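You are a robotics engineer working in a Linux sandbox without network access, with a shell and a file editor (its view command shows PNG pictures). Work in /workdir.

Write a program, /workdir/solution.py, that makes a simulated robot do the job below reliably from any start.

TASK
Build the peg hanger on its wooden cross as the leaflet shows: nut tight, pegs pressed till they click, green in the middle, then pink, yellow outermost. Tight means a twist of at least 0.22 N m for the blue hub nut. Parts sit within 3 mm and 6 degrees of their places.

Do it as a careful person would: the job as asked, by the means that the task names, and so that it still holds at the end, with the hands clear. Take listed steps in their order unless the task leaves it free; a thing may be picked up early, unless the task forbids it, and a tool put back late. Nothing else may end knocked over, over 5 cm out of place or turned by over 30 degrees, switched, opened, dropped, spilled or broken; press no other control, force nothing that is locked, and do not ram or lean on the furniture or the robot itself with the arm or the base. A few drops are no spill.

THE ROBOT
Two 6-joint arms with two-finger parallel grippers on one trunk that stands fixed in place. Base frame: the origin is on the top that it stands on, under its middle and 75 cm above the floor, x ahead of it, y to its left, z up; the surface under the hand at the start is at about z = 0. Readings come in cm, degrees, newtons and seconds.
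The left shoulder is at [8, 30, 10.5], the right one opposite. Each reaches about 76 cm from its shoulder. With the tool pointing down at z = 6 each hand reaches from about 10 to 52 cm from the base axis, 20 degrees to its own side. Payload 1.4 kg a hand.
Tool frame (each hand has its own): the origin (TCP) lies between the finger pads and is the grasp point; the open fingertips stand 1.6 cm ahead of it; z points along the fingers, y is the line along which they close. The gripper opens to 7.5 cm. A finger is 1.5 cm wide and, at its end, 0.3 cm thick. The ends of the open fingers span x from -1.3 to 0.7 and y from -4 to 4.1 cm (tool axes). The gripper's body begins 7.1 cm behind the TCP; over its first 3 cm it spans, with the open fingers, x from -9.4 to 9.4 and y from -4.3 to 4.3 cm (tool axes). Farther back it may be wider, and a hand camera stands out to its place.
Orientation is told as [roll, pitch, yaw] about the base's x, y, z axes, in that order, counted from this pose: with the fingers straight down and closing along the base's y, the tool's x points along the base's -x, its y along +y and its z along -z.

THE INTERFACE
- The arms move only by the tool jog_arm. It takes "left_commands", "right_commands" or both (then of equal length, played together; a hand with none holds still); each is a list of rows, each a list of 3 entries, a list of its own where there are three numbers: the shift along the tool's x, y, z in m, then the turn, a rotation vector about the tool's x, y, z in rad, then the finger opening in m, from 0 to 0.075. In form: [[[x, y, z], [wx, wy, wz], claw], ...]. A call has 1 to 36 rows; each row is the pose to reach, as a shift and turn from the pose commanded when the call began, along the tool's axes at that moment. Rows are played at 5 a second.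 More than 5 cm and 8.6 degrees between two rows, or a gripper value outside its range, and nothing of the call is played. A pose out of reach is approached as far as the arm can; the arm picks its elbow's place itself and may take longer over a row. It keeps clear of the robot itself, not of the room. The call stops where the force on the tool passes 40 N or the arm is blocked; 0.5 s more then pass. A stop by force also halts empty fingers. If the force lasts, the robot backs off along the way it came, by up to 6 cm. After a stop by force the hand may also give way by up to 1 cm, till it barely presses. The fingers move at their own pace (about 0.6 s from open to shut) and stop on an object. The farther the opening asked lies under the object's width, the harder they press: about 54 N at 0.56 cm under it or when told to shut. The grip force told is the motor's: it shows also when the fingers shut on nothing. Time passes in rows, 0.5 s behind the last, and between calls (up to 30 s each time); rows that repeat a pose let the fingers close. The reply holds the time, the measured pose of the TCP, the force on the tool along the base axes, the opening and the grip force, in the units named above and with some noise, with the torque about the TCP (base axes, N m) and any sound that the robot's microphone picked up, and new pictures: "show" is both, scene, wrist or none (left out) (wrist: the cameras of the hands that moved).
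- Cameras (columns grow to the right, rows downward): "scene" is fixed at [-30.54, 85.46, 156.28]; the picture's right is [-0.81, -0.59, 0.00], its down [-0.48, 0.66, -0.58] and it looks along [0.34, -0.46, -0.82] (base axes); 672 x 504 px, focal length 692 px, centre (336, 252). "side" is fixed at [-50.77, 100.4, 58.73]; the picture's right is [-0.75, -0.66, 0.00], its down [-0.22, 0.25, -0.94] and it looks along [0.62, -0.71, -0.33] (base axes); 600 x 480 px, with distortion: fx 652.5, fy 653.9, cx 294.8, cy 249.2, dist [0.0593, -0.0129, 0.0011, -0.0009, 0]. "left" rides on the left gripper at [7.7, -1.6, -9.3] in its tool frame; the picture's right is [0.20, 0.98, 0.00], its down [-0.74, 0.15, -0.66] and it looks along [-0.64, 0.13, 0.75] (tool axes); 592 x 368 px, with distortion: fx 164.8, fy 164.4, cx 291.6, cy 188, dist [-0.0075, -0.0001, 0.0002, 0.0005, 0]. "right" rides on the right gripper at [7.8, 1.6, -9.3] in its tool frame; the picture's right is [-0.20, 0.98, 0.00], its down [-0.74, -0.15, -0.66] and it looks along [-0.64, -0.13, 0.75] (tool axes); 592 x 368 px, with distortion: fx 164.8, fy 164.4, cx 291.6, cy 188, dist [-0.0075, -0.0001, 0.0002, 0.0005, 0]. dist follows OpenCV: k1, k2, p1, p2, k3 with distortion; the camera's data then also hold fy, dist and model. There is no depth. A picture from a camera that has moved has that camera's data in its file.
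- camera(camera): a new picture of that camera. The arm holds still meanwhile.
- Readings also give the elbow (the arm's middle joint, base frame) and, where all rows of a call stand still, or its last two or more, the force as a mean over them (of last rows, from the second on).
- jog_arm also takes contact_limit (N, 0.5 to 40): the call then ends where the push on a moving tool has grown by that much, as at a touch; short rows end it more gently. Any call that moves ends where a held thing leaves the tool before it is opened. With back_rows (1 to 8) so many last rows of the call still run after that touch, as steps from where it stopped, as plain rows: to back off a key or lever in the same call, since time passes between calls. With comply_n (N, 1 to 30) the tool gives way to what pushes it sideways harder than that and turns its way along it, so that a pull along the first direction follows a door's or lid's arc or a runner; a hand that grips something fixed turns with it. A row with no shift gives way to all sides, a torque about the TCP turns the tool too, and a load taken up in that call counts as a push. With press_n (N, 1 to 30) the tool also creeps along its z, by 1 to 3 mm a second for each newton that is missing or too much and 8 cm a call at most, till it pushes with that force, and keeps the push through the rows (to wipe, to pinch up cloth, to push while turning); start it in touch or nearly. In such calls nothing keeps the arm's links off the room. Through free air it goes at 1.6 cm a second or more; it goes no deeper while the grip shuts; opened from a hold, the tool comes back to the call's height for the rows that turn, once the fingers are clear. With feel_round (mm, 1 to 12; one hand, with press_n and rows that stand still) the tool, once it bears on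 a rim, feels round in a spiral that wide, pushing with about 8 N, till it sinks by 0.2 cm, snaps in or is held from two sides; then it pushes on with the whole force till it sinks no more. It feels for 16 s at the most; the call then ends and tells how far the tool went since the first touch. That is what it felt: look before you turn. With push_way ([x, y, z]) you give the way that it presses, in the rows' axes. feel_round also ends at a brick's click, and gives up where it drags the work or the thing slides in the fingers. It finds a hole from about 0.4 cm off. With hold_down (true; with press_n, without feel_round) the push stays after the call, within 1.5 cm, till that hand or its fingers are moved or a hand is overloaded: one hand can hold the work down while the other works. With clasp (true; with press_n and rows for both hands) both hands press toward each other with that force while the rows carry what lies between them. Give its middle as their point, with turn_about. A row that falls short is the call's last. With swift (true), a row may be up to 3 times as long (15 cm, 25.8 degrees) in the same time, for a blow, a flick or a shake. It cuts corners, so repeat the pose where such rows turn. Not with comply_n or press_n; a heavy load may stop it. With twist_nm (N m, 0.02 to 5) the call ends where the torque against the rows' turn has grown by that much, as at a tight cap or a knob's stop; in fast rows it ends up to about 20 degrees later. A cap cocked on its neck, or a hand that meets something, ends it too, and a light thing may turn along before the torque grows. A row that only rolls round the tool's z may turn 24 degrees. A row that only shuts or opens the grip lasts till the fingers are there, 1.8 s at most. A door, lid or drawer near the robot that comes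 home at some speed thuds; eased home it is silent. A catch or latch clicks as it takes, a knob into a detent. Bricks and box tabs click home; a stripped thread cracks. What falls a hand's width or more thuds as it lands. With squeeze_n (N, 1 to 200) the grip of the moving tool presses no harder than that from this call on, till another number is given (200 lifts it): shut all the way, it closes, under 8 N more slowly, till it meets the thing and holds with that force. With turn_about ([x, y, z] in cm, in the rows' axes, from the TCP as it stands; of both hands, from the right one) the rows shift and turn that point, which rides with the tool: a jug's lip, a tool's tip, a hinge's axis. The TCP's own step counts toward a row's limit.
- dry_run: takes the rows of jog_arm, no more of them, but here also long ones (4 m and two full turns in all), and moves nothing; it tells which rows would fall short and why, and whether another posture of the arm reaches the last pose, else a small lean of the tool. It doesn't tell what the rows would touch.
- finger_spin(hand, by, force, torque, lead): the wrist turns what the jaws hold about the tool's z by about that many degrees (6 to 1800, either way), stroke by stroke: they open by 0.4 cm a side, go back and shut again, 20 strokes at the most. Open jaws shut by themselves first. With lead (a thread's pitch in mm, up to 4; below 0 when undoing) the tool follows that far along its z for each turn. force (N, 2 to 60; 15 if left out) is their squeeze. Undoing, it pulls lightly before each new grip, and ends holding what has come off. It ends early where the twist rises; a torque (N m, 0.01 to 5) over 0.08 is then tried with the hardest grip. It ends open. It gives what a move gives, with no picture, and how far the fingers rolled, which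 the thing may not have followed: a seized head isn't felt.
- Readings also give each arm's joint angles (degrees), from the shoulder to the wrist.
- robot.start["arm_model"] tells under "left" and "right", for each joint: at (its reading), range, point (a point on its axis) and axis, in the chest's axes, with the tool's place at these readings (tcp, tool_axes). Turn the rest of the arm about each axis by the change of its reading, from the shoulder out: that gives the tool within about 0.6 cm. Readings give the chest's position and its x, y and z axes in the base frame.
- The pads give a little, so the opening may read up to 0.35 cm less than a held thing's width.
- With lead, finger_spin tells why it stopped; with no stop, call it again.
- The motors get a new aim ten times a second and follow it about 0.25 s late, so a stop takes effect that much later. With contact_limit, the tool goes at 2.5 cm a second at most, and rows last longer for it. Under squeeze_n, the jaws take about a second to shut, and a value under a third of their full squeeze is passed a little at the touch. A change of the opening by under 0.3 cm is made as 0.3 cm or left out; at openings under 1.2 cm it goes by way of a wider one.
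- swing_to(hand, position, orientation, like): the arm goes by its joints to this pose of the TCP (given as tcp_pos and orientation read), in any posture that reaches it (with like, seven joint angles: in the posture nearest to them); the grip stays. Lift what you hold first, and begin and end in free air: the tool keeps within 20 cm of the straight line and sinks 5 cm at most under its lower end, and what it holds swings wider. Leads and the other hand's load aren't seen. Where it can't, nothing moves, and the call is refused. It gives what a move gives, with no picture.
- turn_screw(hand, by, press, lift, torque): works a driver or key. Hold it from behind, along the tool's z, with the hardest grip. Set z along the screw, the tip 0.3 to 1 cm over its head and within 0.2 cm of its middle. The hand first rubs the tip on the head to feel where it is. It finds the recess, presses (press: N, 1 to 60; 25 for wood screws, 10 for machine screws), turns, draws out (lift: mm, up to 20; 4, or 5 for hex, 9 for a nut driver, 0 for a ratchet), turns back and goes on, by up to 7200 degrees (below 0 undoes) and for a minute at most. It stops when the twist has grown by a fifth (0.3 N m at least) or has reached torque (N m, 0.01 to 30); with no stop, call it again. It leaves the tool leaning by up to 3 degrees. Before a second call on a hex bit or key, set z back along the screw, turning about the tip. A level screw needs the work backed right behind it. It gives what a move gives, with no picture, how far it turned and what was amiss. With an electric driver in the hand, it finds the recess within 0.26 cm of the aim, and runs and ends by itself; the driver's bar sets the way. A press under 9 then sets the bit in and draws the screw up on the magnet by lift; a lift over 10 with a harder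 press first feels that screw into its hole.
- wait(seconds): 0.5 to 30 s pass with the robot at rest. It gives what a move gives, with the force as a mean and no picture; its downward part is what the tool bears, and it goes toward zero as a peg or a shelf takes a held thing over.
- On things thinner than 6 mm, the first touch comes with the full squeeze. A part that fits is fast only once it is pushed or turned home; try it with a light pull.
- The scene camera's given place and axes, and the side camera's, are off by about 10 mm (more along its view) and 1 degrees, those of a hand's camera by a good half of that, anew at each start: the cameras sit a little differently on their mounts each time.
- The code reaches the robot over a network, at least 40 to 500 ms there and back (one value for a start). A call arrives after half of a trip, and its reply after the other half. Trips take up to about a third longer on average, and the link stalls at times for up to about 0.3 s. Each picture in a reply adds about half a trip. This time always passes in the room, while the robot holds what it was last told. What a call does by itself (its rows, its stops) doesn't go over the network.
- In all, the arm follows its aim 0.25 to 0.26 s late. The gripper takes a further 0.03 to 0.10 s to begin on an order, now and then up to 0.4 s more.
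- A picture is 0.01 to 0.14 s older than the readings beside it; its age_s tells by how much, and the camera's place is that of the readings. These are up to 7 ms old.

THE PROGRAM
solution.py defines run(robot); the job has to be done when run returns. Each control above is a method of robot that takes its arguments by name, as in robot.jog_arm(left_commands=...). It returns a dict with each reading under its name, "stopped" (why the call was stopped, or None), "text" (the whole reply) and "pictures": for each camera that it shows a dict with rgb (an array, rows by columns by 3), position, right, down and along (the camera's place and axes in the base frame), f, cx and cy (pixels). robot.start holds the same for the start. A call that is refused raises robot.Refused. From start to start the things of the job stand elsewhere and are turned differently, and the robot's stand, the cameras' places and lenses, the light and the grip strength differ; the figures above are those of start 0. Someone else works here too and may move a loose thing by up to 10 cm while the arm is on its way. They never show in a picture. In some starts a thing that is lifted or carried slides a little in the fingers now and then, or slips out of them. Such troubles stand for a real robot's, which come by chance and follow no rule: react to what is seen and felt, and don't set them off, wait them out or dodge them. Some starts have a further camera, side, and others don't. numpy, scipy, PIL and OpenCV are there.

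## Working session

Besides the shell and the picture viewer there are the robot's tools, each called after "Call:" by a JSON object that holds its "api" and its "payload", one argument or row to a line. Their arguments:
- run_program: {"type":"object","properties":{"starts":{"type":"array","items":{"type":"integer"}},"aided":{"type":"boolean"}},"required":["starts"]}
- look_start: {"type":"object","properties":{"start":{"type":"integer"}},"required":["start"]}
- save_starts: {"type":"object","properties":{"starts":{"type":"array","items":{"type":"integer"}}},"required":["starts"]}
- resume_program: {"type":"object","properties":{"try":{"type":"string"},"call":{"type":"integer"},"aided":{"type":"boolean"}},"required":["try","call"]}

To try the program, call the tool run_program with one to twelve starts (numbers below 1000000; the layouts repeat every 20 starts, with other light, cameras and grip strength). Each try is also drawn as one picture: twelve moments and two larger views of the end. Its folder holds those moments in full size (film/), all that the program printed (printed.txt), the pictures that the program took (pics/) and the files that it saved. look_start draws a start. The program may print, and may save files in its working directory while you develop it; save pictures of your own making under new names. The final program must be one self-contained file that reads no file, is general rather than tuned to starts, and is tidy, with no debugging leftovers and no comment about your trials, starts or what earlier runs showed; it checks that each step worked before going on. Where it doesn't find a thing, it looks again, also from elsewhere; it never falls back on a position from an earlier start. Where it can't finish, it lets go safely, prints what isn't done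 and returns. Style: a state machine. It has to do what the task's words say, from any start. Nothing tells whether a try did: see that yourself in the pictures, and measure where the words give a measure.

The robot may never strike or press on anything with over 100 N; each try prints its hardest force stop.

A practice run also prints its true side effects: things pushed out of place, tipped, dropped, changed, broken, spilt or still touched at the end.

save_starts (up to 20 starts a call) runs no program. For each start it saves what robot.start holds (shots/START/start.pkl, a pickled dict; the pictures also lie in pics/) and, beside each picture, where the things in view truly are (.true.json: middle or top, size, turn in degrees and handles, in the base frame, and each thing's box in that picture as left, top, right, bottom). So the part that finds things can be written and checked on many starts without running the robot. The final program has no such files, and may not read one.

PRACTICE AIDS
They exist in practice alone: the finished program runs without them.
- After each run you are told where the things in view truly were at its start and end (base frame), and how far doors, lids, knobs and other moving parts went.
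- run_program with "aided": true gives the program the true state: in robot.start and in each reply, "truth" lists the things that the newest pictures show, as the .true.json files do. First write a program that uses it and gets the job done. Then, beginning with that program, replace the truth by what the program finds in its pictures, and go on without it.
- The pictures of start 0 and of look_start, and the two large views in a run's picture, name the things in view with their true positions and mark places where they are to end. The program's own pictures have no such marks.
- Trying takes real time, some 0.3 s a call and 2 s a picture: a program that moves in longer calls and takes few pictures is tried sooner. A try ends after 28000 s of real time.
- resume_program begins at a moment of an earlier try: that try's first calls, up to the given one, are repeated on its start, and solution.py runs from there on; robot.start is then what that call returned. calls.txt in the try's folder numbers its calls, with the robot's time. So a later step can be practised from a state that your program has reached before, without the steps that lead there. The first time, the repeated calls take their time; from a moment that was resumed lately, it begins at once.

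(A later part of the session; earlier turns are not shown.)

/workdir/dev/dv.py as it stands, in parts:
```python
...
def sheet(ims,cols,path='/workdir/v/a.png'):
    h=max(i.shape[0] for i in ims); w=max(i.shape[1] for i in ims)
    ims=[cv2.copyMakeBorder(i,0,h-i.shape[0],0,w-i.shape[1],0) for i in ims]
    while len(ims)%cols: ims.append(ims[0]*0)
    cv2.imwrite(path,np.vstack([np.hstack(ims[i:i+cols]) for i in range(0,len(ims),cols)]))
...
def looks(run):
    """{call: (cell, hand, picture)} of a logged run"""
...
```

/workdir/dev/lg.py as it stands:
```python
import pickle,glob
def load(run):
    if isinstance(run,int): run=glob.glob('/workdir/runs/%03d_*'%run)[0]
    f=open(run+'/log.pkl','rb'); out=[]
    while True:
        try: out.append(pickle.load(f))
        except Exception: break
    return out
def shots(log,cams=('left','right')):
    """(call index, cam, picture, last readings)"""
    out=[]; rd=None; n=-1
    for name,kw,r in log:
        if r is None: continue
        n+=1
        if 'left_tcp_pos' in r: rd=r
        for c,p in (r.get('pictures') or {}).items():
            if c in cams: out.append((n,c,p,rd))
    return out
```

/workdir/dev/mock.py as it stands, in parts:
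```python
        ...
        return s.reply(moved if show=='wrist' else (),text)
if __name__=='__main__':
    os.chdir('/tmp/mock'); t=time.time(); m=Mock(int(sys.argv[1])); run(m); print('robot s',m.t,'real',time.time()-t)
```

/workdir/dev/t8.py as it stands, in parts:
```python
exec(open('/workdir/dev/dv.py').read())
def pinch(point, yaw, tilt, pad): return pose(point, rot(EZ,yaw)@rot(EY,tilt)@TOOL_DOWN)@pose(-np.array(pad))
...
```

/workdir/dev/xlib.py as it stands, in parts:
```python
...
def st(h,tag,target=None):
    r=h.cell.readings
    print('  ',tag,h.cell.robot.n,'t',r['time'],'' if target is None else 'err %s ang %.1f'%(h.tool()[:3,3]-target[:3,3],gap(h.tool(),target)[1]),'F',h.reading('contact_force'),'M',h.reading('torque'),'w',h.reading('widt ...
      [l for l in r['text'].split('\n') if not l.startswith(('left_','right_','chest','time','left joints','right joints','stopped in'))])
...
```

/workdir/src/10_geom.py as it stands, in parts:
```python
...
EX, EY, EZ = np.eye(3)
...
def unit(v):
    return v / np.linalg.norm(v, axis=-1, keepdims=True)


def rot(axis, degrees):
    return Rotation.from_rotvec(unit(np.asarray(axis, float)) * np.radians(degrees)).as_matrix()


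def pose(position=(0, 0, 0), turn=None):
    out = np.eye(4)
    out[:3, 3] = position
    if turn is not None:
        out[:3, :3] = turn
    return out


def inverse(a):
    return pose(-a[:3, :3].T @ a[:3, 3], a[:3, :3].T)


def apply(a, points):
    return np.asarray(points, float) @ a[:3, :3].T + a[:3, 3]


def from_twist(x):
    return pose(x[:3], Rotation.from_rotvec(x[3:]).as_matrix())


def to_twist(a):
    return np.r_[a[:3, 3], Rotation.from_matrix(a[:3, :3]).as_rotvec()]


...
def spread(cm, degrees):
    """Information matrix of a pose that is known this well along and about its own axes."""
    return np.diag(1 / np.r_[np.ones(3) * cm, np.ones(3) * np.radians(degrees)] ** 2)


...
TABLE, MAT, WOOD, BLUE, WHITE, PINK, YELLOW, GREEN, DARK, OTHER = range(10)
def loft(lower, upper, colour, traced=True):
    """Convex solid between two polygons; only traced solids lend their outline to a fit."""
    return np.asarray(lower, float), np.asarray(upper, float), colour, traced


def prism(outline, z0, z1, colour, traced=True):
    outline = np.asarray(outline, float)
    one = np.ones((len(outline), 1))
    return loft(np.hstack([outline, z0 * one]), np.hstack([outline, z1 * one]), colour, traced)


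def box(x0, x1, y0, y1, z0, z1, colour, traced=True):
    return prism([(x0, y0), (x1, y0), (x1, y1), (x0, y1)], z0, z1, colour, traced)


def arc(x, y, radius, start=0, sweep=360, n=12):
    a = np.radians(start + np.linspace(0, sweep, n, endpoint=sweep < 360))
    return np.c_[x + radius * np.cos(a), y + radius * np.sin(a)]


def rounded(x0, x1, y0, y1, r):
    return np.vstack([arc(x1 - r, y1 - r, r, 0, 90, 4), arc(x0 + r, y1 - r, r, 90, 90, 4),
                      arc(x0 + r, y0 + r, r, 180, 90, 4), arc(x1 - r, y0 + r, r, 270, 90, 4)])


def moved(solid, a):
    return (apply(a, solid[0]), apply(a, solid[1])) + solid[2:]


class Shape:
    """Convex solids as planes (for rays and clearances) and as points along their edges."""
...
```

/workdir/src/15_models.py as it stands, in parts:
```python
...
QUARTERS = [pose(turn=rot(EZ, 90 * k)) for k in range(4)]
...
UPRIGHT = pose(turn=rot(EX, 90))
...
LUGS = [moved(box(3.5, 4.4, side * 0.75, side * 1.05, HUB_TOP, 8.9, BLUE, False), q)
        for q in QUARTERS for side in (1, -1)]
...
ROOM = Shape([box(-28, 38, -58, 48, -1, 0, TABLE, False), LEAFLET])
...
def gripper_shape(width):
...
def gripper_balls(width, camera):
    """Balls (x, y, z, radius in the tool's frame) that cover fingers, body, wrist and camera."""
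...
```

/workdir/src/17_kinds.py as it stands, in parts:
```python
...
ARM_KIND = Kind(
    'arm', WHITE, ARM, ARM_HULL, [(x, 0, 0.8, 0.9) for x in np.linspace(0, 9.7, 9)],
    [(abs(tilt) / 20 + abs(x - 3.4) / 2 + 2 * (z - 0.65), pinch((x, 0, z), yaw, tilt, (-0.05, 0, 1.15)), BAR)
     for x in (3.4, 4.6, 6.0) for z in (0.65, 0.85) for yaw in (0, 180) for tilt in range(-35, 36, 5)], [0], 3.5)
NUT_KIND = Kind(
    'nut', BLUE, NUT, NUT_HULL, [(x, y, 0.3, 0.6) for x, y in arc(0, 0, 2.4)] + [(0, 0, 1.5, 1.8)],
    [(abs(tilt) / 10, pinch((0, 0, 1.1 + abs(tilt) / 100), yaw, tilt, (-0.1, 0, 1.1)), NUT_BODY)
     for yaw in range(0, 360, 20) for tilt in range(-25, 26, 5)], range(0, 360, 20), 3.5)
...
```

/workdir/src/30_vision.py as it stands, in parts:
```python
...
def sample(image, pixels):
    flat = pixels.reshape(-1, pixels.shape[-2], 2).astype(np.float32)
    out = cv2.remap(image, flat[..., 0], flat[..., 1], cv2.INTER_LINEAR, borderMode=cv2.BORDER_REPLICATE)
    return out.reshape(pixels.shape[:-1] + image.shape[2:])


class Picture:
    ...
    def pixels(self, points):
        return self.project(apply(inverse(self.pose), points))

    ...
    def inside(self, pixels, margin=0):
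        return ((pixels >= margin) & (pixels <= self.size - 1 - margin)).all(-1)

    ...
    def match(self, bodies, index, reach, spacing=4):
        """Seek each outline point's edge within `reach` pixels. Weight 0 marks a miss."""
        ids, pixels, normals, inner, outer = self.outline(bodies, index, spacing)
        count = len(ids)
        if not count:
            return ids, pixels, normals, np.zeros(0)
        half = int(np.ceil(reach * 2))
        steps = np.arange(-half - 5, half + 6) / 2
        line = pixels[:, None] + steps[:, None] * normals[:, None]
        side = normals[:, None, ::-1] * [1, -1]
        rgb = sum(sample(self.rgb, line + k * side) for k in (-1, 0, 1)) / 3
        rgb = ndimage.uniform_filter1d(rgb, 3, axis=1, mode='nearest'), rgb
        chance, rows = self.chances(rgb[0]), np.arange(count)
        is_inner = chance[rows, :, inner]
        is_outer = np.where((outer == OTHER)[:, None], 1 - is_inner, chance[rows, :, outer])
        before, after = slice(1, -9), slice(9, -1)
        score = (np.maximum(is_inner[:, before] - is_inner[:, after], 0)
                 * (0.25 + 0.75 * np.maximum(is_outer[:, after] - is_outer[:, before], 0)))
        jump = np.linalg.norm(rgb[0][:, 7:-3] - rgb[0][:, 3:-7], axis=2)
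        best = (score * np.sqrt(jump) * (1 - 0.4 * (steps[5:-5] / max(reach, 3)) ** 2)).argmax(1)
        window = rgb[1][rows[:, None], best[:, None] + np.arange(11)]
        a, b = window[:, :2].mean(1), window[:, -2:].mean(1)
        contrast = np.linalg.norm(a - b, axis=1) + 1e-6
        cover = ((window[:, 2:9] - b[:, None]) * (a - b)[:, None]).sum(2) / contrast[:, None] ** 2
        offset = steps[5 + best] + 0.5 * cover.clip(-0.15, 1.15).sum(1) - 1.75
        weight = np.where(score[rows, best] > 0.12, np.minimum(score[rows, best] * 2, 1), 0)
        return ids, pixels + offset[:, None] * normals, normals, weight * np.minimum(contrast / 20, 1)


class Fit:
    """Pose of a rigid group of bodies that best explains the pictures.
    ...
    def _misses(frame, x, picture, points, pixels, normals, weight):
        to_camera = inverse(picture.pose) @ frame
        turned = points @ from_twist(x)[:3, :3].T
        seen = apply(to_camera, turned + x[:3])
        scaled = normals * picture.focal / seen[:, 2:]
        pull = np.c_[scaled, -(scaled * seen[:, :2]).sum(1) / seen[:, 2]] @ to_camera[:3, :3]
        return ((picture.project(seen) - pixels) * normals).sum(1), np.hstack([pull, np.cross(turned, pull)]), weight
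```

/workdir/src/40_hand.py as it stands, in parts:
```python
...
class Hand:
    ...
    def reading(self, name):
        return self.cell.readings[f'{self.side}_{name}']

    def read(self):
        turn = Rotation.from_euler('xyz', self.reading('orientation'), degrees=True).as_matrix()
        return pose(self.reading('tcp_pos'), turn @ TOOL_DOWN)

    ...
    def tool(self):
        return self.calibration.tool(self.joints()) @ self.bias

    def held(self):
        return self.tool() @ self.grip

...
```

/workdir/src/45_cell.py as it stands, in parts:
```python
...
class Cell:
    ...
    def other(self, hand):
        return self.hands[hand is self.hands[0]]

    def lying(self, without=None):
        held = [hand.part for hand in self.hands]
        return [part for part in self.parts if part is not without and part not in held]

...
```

```bash
cd /workdir && export OMP_NUM_THREADS=1 && cat > dev/t11.py <<'E'
exec(open('/workdir/dev/dv.py').read())
def crop(p,pt,r,k=None,size=330):
    c=p.pixels(np.array(pt,float)); d=np.linalg.norm(pt-p.pose[:3,3]); R=int(r*165/d*1.15)
    x,y=int(c[0]),int(c[1]); im=cv2.copyMakeBorder(p.rgb,200,200,200,200,0)[y+200-R:y+200+R,x+200-R:x+200+R]
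    if im.size==0: return np.zeros((size,size,3),np.uint8)
    return cv2.resize((im[::-1,::-1,::-1]*1.5).clip(0,255).astype(np.uint8),(size,size),interpolation=cv2.INTER_CUBIC)
if __name__=='__main__':
  ims=[]
  for run in ('runs/008_start0','runs/008_start9','runs/007_start0'):
    L=looks(run)
    for n,(cell,h,p) in L.items():
        nut=[q for q in cell.parts if q.kind is NUT_KIND][0]
        P=nut.place if all(x.part is not nut for x in cell.hands) else [x for x in cell.hands if x.part is nut][0].held()
        c=apply(P,(0,0,1.3)); d=np.linalg.norm(c-p.pose[:3,3])
        if d<22 and p.inside(p.pixels(c),30):
            im=crop(p,c,3.6,size=250); cv2.putText(im,'%s %s'%(run[5:8]+run[-1],n),(3,15),0,0.5,(0,255,255)); ims.append(im)
  print(len(ims)); sheet(ims[::max(1,len(ims)//24)][:24],6)
E
python dev/t11.py
```

```text
83
```

View /workdir/v/a.png

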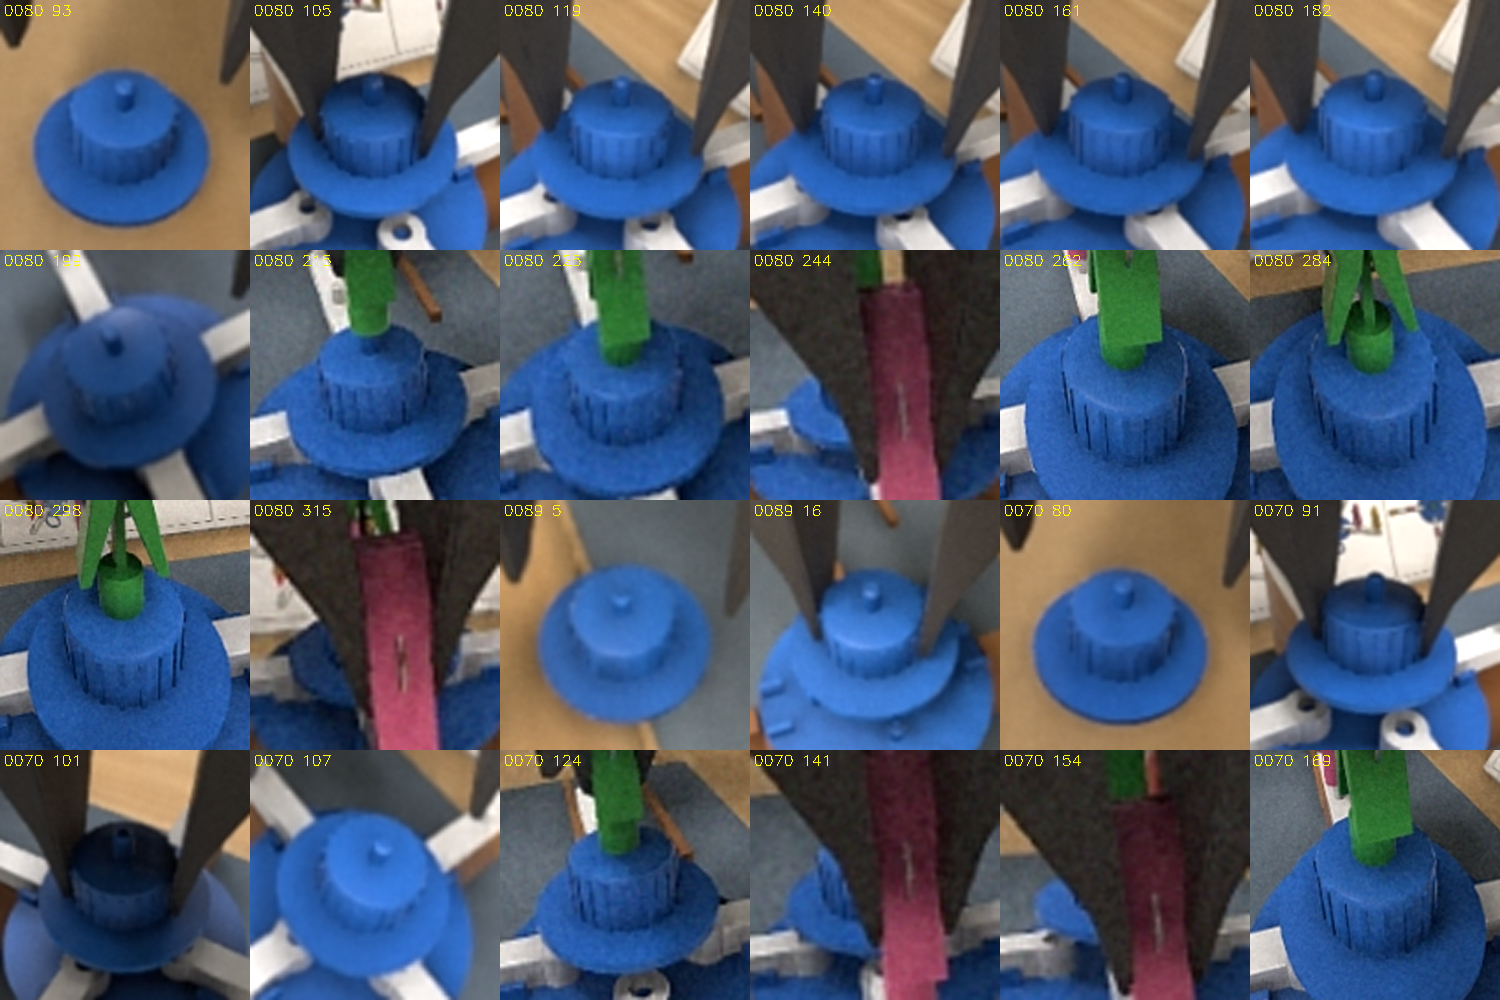

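```bash
cd /workdir && export OMP_NUM_THREADS=1 && cat > dev/t12.py <<'E'
exec(open('/workdir/dev/t11.py').read().split("if __name__")[0])
A=[];P=[]
for run in ('runs/008_start0','runs/008_start7','runs/007_start0'):
    L=looks(run)
    for n,(cell,h,p) in L.items():
        for q in cell.lying():
            if q.kind is NUT_KIND: continue
            c=apply(q.place,(4.7,0,1) if q.kind is ARM_KIND else (0,0,3.1)); d=np.linalg.norm(c-p.pose[:3,3])
            if d<15 and p.inside(p.pixels(c),50):
                side=abs(unit(c-p.pose[:3,3])@q.place[:3,1])
                (A if q.kind is ARM_KIND else P).append((d-8*side,crop(p,c,5.5 if q.kind is ARM_KIND else 3.3,size=375)))
A.sort(key=lambda a:a[0]);P.sort(key=lambda a:a[0]); print(len(A),len(P))
sheet([a[1] for a in A[:12:3]]+[a[1] for a in P[:16:2]],4)
E
python dev/t12.py
```

```text
83 119
```

View /workdir/v/a.png

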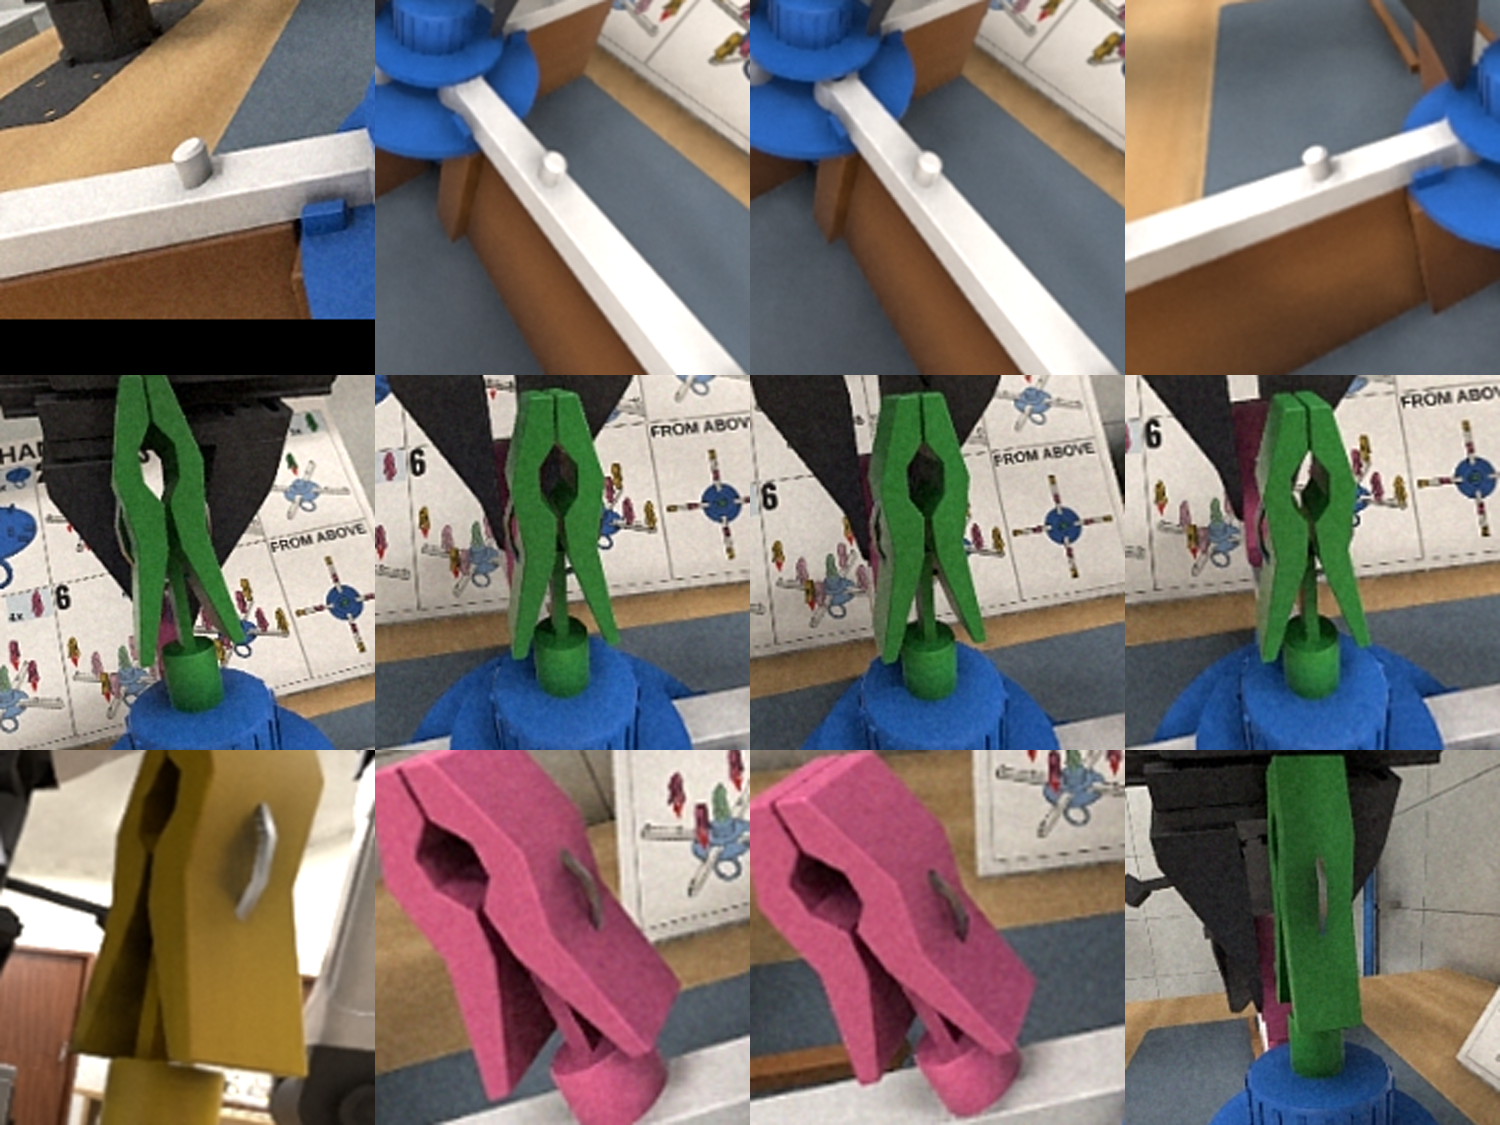

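```bash
cd /workdir && export OMP_NUM_THREADS=1 && cat > dev/par2.py <<'E'
def G(d): return type('g',(),d)
DIM=dict(
 b=dict(mx=13.07,my=35.57,mz=0.8,f0=4.7,f1=12.78,fw=0.48,fz=8.27,p1=4.68,pw=1.17,rx=-0.5,rw=0.87,ry0=-33,ry1=-17,rz=1.4,l0=0.,l1=7.,lw=0.35,ly0=16.05,ly1=33.45,lz=1.72),
 h=dict(hr=4.6,hz0=7.8,hz1=8.35,sr=0.62,sz=10.6),
 a=dict(w=0.57,z0=0.05,h=1.17,er=0.78,eh=1.17,L=10.29,s1=4.4,s2=9.4,sr=0.27,sz=2.0),
 n=dict(fr=2.9,fz0=0.0,fz=0.25,br=1.68,bz0=1.9,cr=1.5,bz=2.2,sr=0.28,sz=3.0),
 p=dict(sr=0.58,s0=0.0,s1=1.16,tw=0.64,hw=0.35,top=6.2,mw=0.77,mz=4.82,ww=0.65,wz=3.54,lw=1.09,lz=1.38,li=0.85))
def b_(d,c=None):
    g=G(d)
    return ([prism(rounded(-g.mx,g.mx,-g.my,g.my,1.0),g.mz-0.01,g.mz,MAT)]+[moved(box(3.2,g.p1,-g.pw,g.pw,.8,7.8,WOOD),q) for q in QUARTERS]
      +[moved(box(g.f0,g.f1,-g.fw,g.fw,.8,g.fz,WOOD),q) for q in QUARTERS]+[box(g.rx+x-g.rw,g.rx+x+g.rw,g.ry0,g.ry1,.8,g.rz,WOOD) for x in(-7,0,7)]
      +[box(x-g.lw,x+g.lw,g.ly0,g.ly1,.8,g.lz,WOOD) for x in (g.l0,g.l1)])
def h_(d,c=None):
    g=G(d); return [prism(arc(0,0,g.hr,n=36),g.hz0,g.hz1,BLUE),prism(arc(0,0,g.sr,n=8),8.3,g.sz,BLUE)]+LUGS
def a_(d,c=None):
    g=G(d)
    return [prism(arc(0,0,g.er,n=16),g.z0,g.eh,WHITE),prism(np.vstack([[(0,g.w),(0,-g.w)],arc(g.L-g.w,0,g.w,-90,180,7)]),g.z0,g.h,WHITE)]+[prism(arc(x,0,g.sr,n=8),g.h,g.sz,WHITE) for x in (g.s1,g.s2)]
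def ring(r,z,n): return np.c_[arc(0,0,r,n=n),np.full(n,z)]
def n_(d,c=None):
    g=G(d); return [prism(arc(0,0,g.fr,n=28),g.fz0,g.fz,BLUE),prism(arc(0,0,g.br,n=20),g.fz,g.bz0,BLUE),loft(ring(g.br,g.bz0,20),ring(g.cr,g.bz,20),BLUE),prism(arc(0,0,g.sr,n=8),g.bz,g.sz,BLUE)]
def p_(d,c):
    g=G(d)
    o=[[(-g.hw,g.top),(-g.mw,g.mz),(-g.ww,g.wz),(g.ww,g.wz),(g.mw,g.mz),(g.hw,g.top)]]+[[(s*g.ww,g.wz),(s*g.lw,g.lz),(s*g.li,g.lz-0.03),(0,g.wz)] for s in(1,-1)]
    return [prism(arc(0,0,g.sr),g.s0,g.s1,c)]+[moved(prism(x,-g.tw,g.tw,c),UPRIGHT) for x in o]+[box(-.12,.12,-.3,.3,g.s1,3.3,c,False)]
MAKE=dict(b=b_,h=h_,a=a_,n=n_,p=p_)
FIX=dict(b=['f0'],h=[],a=[],n=[],p=[])
def corners(solids): return np.vstack([np.vstack(s[:2]) for s in solids])
E
cat > dev/cal2.py <<'E'
exec(open('/workdir/dev/dv.py').read()); exec(open('/workdir/dev/par2.py').read())
import os
HUBS={'0':(35,4,0),'7':(35,-1,0),'9':(30,14,0)}
COL={'g':GREEN,'p':PINK,'y':YELLOW}
OFF=dict(a=(4.75,0,1),n=(0,0,1.5),p=(0,0,3.1),h=(0,0,5.9))
views=[]; objs={}
for run in ('runs/008_start0','runs/008_start7','runs/008_start9','runs/007_start0'):
    last={}
    for n,(cell,h,p) in looks(run).items():
        if not cell.truth or n<3: continue
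        hub=np.array(HUBS[run[-1]]); things=[]
        est=[(q.kind,q.place) for q in cell.lying()]+[(x.part.kind,x.held()) for x in cell.hands if x.part]
        for x in cell.truth:
            if 'size' not in x or 'basin' in x['name']: continue
            nm=x['name']; k='a' if 'arm' in nm else 'n' if 'nut' in nm else 'p' if 'peg' in nm else 'h'
            key=(run,nm,tuple(x['centre']),x['yaw'],x['tilt']); col=COL[nm[0]] if k=='p' else 0
            T=pose(np.array(x['centre'])-hub,rot(EZ,x['yaw']))
            if key not in objs: objs[key]=dict(k=k,col=col,T0=T,T=T.copy(),tilt=x['tilt'],i=len(objs))
            things.append(objs[key])
        p.rgb=p.rgb.astype(np.uint8); p.raw=None
        views.append(dict(p=p,things=things,cam=run[5:8]+run[-1]+h.side,side=h.side,P0=p.pose.copy(),hands=[(x.reading('width'),x.tool()) for x in cell.hands],n=n)); p.hands=None
cams=sorted({v['cam'] for v in views}); print(len(views),len(objs),cams)
names=[(k,n) for k in DIM for n in DIM[k] if n not in FIX[k]]
bias=np.zeros((len(cams),2))
nd=len(names); nb=bias.size; no=6*len(objs); N=nd+nb+no+6*len(views); D0=pickle.loads(pickle.dumps(DIM))
for reach in map(float,sys.argv[1:]):
    SH={}; DC={}
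    for k,c in [('b',0),('h',0),('a',0),('n',0)]+[('p',c) for c in COL.values()]:
        SH[k,c]=Shape(MAKE[k](DIM[k],c),0.3 if k=='b' else 0.12); c0=corners(MAKE[k](DIM[k],c))
        DC[k]={a:(corners(MAKE[k]({**DIM[k],nm:DIM[k][nm]+1e-3},c))-c0)/1e-3 for a,(kk,nm) in enumerate(names) if kk==k}
    H=np.eye(N)*1e-2; g=np.zeros(N); st={}
    for a,(k,nm) in enumerate(names): H[a,a]+=100; g[a]+=100*(DIM[k][nm]-D0[k][nm])
    for o in objs.values():
        I=spread(0.025,(0.2 if o['tilt']==0 else 1.0 if o['tilt']<2 else 10,)*2+(0.3,))*4; s=slice(nd+nb+6*o['i'],nd+nb+6*o['i']+6); H[s,s]+=I; g[s]+=I@to_twist(inverse(o['T0'])@o['T'])
    for j,v in enumerate(views):
        p=v['p']; raw=p.rgb; p.rgb=raw.astype(np.float32); ci=cams.index(v['cam'])
        s=slice(nd+nb+no+6*j,nd+nb+no+6*j+6); I=spread(0.1,0.3); H[s,s]+=I; g[s]+=I@to_twist(inverse(v['P0'])@p.pose)
        sc=[dict(k='b',col=0,T=pose(),i=None,tilt=0)]+v['things']
        B=[(SH[o['k'],o['col']],o['T']@pose(-np.array(OFF.get(o['k'],(0,0,0))))) for o in sc]+[(ROOM,pose())]+[(gripper_shape(w),T) for w,T in v['hands']]
        for i,o in enumerate(sc):
            if o['tilt']>2: continue
            sh,T=B[i]
            if o['k']!='b' and np.linalg.norm(T[:3,3]-p.pose[:3,3])>32: continue
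            ids,px,n,w=p.match(B,i,reach,3)
            if not len(ids): continue
            lum=np.log(sample(p.rgb,np.stack([px-2*n,px+2*n],1)).mean(2)+6); dl=lum[:,0]-lum[:,1]
            e=np.c_[np.ones(len(ids)),dl]
            miss,slope,w=Fit._misses(o['T'],np.zeros(6),p,sh.points[ids]-OFF.get(o['k'],(0,0,0)),px,n,w); miss=miss+e@bias[ci]
            cols=[];J=[]
            ed=sh.edges[ids]; sr=sh.share[ids][:,None]
            for a,dc in DC[o['k']].items(): cols.append(a); J.append(((dc[ed[:,0]]*(1-sr)+dc[ed[:,1]]*sr)*slope[:,:3]).sum(1))
            cols+=[nd+2*ci,nd+2*ci+1]; J+=list(e.T)
            if o['i'] is not None: cols+=list(nd+nb+6*o['i']+np.arange(6)); J+=list(slope.T)
            cols+=list(range(s.start,s.stop)); J+=list(-Fit._misses(p.pose,np.zeros(6),p,apply(inverse(p.pose)@T,sh.points[ids]),px,n,w)[1].T)
            J=np.array(J).T; t=w/(1+(miss/max(reach/4,0.5))**2)**1.5
            H[np.ix_(cols,cols)]+=J.T@(J*t[:,None]); g[cols]+=J.T@(t*miss); st.setdefault(o['k'],[]).extend(miss[w>0.1])
        p.rgb=raw
    x=-np.linalg.solve(H,g)
    for a,(k,nm) in enumerate(names): DIM[k][nm]+=x[a]
    bias+=x[nd:nd+nb].reshape(-1,2)
    for o in objs.values(): o['T']=o['T']@from_twist(x[nd+nb+6*o['i']:][:6])
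    for j,v in enumerate(views): v['p'].pose=v['p'].pose@from_twist(x[nd+nb+no+6*j:][:6])
    print(reach,{k:(len(v),round(float(np.median(np.abs(v))),3)) for k,v in st.items()},flush=True)
for k in DIM: print(k,' '.join('%s=%.2f'%a for a in DIM[k].items()))
print(dict(zip(cams,bias.round(2).tolist())))
for c in cams:
    X=np.array([to_twist(inverse(v['P0'])@v['p'].pose) for v in views if v['cam']==c]); X[:,3:]*=57.3; print(c,len(X),X.mean(0),X.std(0))
for k in 'ahnp':
    X=np.array([o['T'][:3,3]-o['T0'][:3,3] for o in objs.values() if o['k']==k and o['tilt']<2]); print(k,len(X),X.mean(0),X.std(0))
E
time python dev/cal2.py 5 4 3 2.5 2 2
```

```text
277 298 ['0070left', '0070right', '0080left', '0080right', '0087left', '0087right', '0089left', '0089right']
5.0 {'b': (106166, 0.131), 'p': (45341, 0.371), 'a': (28691, 0.569), 'n': (4837, 0.599), 'h': (7765, 0.316)}
4.0 {'b': (106176, 0.123), 'p': (46124, 0.192), 'a': (28328, 0.184), 'n': (4965, 0.287), 'h': (7730, 0.166)}
3.0 {'b': (105955, 0.123), 'p': (46157, 0.173), 'a': (28045, 0.145), 'n': (5166, 0.219), 'h': (7696, 0.156)}
2.5 {'b': (105897, 0.123), 'p': (46116, 0.171), 'a': (27940, 0.138), 'n': (5339, 0.21), 'h': (7694, 0.155)}
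2.0 {'b': (105845, 0.122), 'p': (46085, 0.169), 'a': (27836, 0.136), 'n': (5371, 0.203), 'h': (7700, 0.156)}
2.0 {'b': (105856, 0.121), 'p': (46060, 0.169), 'a': (27846, 0.136), 'n': (5365, 0.202), 'h': (7708, 0.157)}
b mx=13.09 my=35.60 mz=0.76 f0=4.70 f1=12.77 fw=0.47 fz=8.27 p1=4.67 pw=1.16 rx=-0.49 rw=0.87 ry0=-32.95 ry1=-17.03 rz=1.36 l0=-0.00 l1=7.00 lw=0.36 ly0=16.03 ly1=33.47 lz=1.69
h hr=4.61 hz0=7.92 hz1=8.31 sr=0.65 sz=10.57
a w=0.58 z0=0.04 h=1.08 er=0.78 eh=1.14 L=10.34 s1=4.42 s2=9.39 sr=0.29 sz=1.96
n fr=2.90 fz0=0.04 fz=0.34 br=1.67 bz0=1.99 cr=1.58 bz=2.09 sr=0.28 sz=3.00
p sr=0.60 s0=0.01 s1=1.27 tw=0.63 hw=0.34 top=6.21 mw=0.77 mz=4.81 ww=0.63 wz=3.62 lw=1.08 lz=1.34 li=0.85
{'0070left': [0.05, 0.19], '0070right': [0.03, 0.03], '0080left': [0.04, 0.18], '0080right': [0.03, 0.01], '0087left': [0.07, 0.1], '0087right': [0.1, 0.19], '0089left': [0.07, 0.22], '0089right': [0.03, -0.03]}
0070left 55 [-0.    0.03  0.    0.09 -0.   -0.02] [0.02 0.03 0.02 0.08 0.04 0.04]
0070right 56 [ 0.01  0.   -0.02  0.01  0.03  0.02] [0.05 0.02 0.05 0.08 0.09 0.06]
0080left 71 [-0.    0.02  0.    0.07  0.   -0.01] [0.03 0.03 0.02 0.06 0.04 0.05]
0080right 61 [-0.02 -0.02 -0.02 -0.03  0.05  0.02] [0.04 0.03 0.03 0.04 0.07 0.06]
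0087left 17 [-0.02  0.02  0.01  0.04  0.03  0.01] [0.02 0.01 0.01 0.05 0.04 0.03]
0087right 6 [-0.    0.02 -0.04 -0.01  0.06  0.04] [0.03 0.01 0.02 0.05 0.07 0.06]
0089left 6 [-0.01  0.01 -0.    0.01  0.05  0.03] [0.01 0.02 0.03 0.03 0.03 0.04]
0089right 5 [ 0.02  0.05  0.    0.1  -0.02 -0.02] [0.01 0.01 0.   0.02 0.01 0.01]
a 95 [-0. -0. -0.] [0.01 0.01 0.01]
h 22 [-0.  0.  0.] [0.01 0.01 0.  ]
n 31 [-0.  0.  0.] [0.01 0.01 0.01]
p 104 [-0. -0.  0.] [0.01 0.01 0.01]
real	3m26.871s
user	2m54.621s
sys	0m2.417s
```

```bash
cd /workdir && export OMP_NUM_THREADS=1 && python - <<'E'
s=open('src/30_vision.py').read()
s=s.replace("""        a, b = window[:, :2].mean(1), window[:, -2:].mean(1)
        contrast = np.linalg.norm(a - b, axis=1) + 1e-6
        cover = ((window[:, 2:9] - b[:, None]) * (a - b)[:, None]).sum(2) / contrast[:, None] ** 2
""","""        contrast = np.linalg.norm(window[:, :2].mean(1) - window[:, -2:].mean(1), axis=1)
        light = (window + 12) ** 2.2
        a, b = light[:, :2].mean(1, keepdims=True), light[:, -2:].mean(1, keepdims=True)
        cover = ((light[:, 2:9] - b) * (a - b)).sum(2) / (((a - b) ** 2).sum(2) + 1)
""")
open('src/30_vision.py','w').write(s)
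s=open('dev/par2.py').read()
s=s.replace("h=1.17,er=0.78,eh=1.17","h=1.1,er=0.78,eh=1.1").replace("fz=0.25,br=1.68,bz0=1.9,cr=1.5,bz=2.2","fz=0.3,br=1.67,bz0=2.0,cr=1.57,bz=2.1").replace("s1=1.16","s1=1.27")
open('dev/par2.py','w').write(s)
E
time python dev/cal2.py 5 3 2.5 2 2
```

```text
277 298 ['0070left', '0070right', '0080left', '0080right', '0087left', '0087right', '0089left', '0089right']
5.0 {'b': (106182, 0.176), 'p': (46047, 0.394), 'a': (28760, 0.444), 'n': (5575, 0.486), 'h': (7770, 0.382)}
3.0 {'b': (105944, 0.129), 'p': (45955, 0.206), 'a': (28135, 0.177), 'n': (5725, 0.265), 'h': (7721, 0.185)}
2.5 {'b': (105919, 0.127), 'p': (46029, 0.187), 'a': (27866, 0.152), 'n': (5789, 0.238), 'h': (7692, 0.174)}
2.0 {'b': (105854, 0.126), 'p': (46000, 0.182), 'a': (27761, 0.146), 'n': (5738, 0.23), 'h': (7663, 0.173)}
2.0 {'b': (105876, 0.124), 'p': (46000, 0.18), 'a': (27772, 0.146), 'n': (5649, 0.227), 'h': (7650, 0.174)}
b mx=13.09 my=35.61 mz=0.77 f0=4.70 f1=12.77 fw=0.47 fz=8.27 p1=4.67 pw=1.16 rx=-0.49 rw=0.86 ry0=-32.96 ry1=-17.03 rz=1.38 l0=-0.01 l1=6.99 lw=0.36 ly0=16.04 ly1=33.47 lz=1.70
h hr=4.60 hz0=7.94 hz1=8.31 sr=0.65 sz=10.58
a w=0.58 z0=0.05 h=1.08 er=0.78 eh=1.14 L=10.34 s1=4.42 s2=9.39 sr=0.29 sz=1.97
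n fr=2.90 fz0=0.04 fz=0.34 br=1.66 bz0=2.02 cr=1.61 bz=2.07 sr=0.28 sz=2.98
p sr=0.60 s0=0.02 s1=1.27 tw=0.63 hw=0.34 top=6.22 mw=0.77 mz=4.82 ww=0.63 wz=3.63 lw=1.08 lz=1.34 li=0.85
{'0070left': [0.06, -0.07], '0070right': [0.04, -0.2], '0080left': [0.06, -0.08], '0080right': [0.03, -0.21], '0087left': [0.06, -0.23], '0087right': [0.1, -0.14], '0089left': [0.07, -0.08], '0089right': [0.01, -0.33]}
0070left 55 [-0.    0.03 -0.    0.09 -0.   -0.01] [0.02 0.03 0.02 0.08 0.04 0.04]
0070right 56 [ 0.    0.02 -0.02  0.02  0.02  0.03] [0.05 0.02 0.05 0.07 0.09 0.06]
0080left 71 [-0.    0.02 -0.    0.07  0.01 -0.01] [0.02 0.03 0.02 0.05 0.04 0.05]
0080right 61 [-0.02 -0.   -0.03 -0.02  0.05  0.03] [0.04 0.03 0.04 0.04 0.07 0.06]
0087left 17 [-0.02  0.03  0.02  0.07  0.04  0.01] [0.02 0.01 0.01 0.04 0.04 0.02]
0087right 6 [-0.    0.03 -0.04  0.    0.05  0.05] [0.03 0.01 0.02 0.05 0.07 0.06]
0089left 6 [-0.01  0.01 -0.01  0.02  0.05  0.03] [0.01 0.01 0.04 0.02 0.05 0.03]
0089right 5 [ 0.01  0.06  0.01  0.11 -0.02 -0.02] [0.01 0.01 0.   0.03 0.01 0.01]
a 95 [-0. -0. -0.] [0.01 0.01 0.01]
h 22 [-0.  0.  0.] [0.01 0.01 0.  ]
n 31 [-0.  0.  0.] [0.01 0.01 0.01]
p 104 [-0.  0.  0.] [0.01 0.01 0.01]
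real	2m58.719s
user	2m33.016s
sys	0m2.409s
```

```bash
cd /workdir && export OMP_NUM_THREADS=1 && sed -i 's/light = (window + 12) \*\* 2.2/light = (window + 12) ** 1.4/' src/30_vision.py && cat > dev/t13.py <<'E'
exec(open('/workdir/dev/dv.py').read())
C=[]
for run in ('runs/008_start0','runs/007_start0'):
    for n,(cell,h,p) in looks(run).items():
        o=cell.other(h); T=o.tool(); c=apply(T,(5,0,-9)); d=np.linalg.norm(c-p.pose[:3,3])
        if d<36 and p.inside(p.pixels(c),45):
            v=unit(apply(inverse(T),p.pose[:3,3])-(5,0,-9)); C.append((run,n,v,d,p,o,T,c))
ims=[]
for want in ((0,1,0),(0,-1,0),(1,0,0),(0.7,0.7,0),(0.6,-0.6,0.5),(0.3,0.5,0.8)):
    run,n,v,d,p,o,T,c=max(C,key=lambda x:x[2]@unit(np.array(want,float))-x[3]/100); print(run,n,o.side,v,d,o.mount[:3,3])
    k=5; im=cv2.resize((255*(p.rgb[...,::-1]/255)**0.55).clip(0,255).astype(np.uint8),None,fx=k,fy=k,interpolation=cv2.INTER_CUBIC)
    f=lambda q:tuple(int((x+.5)*k) for x in p.pixels(q))
    for b in gripper_balls(o.reading('width'),o.mount[:3,3])[-22:]:
        q=apply(T,b[:3]); z=apply(inverse(p.pose),q)[2]; cv2.circle(im,f(q),int(b[3]*165/z*k),(0,0,255),1)
    M=T@o.mount; P=apply(M,list(itertools.product((-2.1,2.1),(-2.1,2.1),(-2.3,0))))
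    for i in range(8):
        for j in (1,2,4):
            if not i&j: cv2.line(im,f(P[i]),f(P[i|j]),(0,255,0),1)
    x,y=f(c); R=int(15*165/d*k*0.9); im=cv2.copyMakeBorder(im,600,600,600,600,0)[y+600-R:y+600+R,x+600-R:x+600+R]
    ims.append(cv2.resize(im[::-1,::-1],(520,520),interpolation=cv2.INTER_AREA))
sheet(ims,3)
E
python dev/t13.py
```

```text
runs/007_start0 104 right [-0.86 -0.44 -0.26] 34.88959785395487 [ 8.79  1.78 -9.76]
runs/008_start0 262 left [-0.54 -0.84 -0.08] 34.292448985057725 [ 8.5  -1.79 -9.52]
runs/008_start0 275 left [-0.52 -0.84 -0.16] 35.370888934569024 [ 8.5  -1.79 -9.52]
runs/007_start0 104 right [-0.86 -0.44 -0.26] 34.88959785395487 [ 8.79  1.78 -9.76]
runs/007_start0 178 left [-0.54 -0.84 -0.02] 34.84194466530889 [ 8.51 -1.79 -9.51]
runs/007_start0 75 right [-0.74 -0.67 -0.03] 30.830865655471033 [ 8.79  1.78 -9.76]
```

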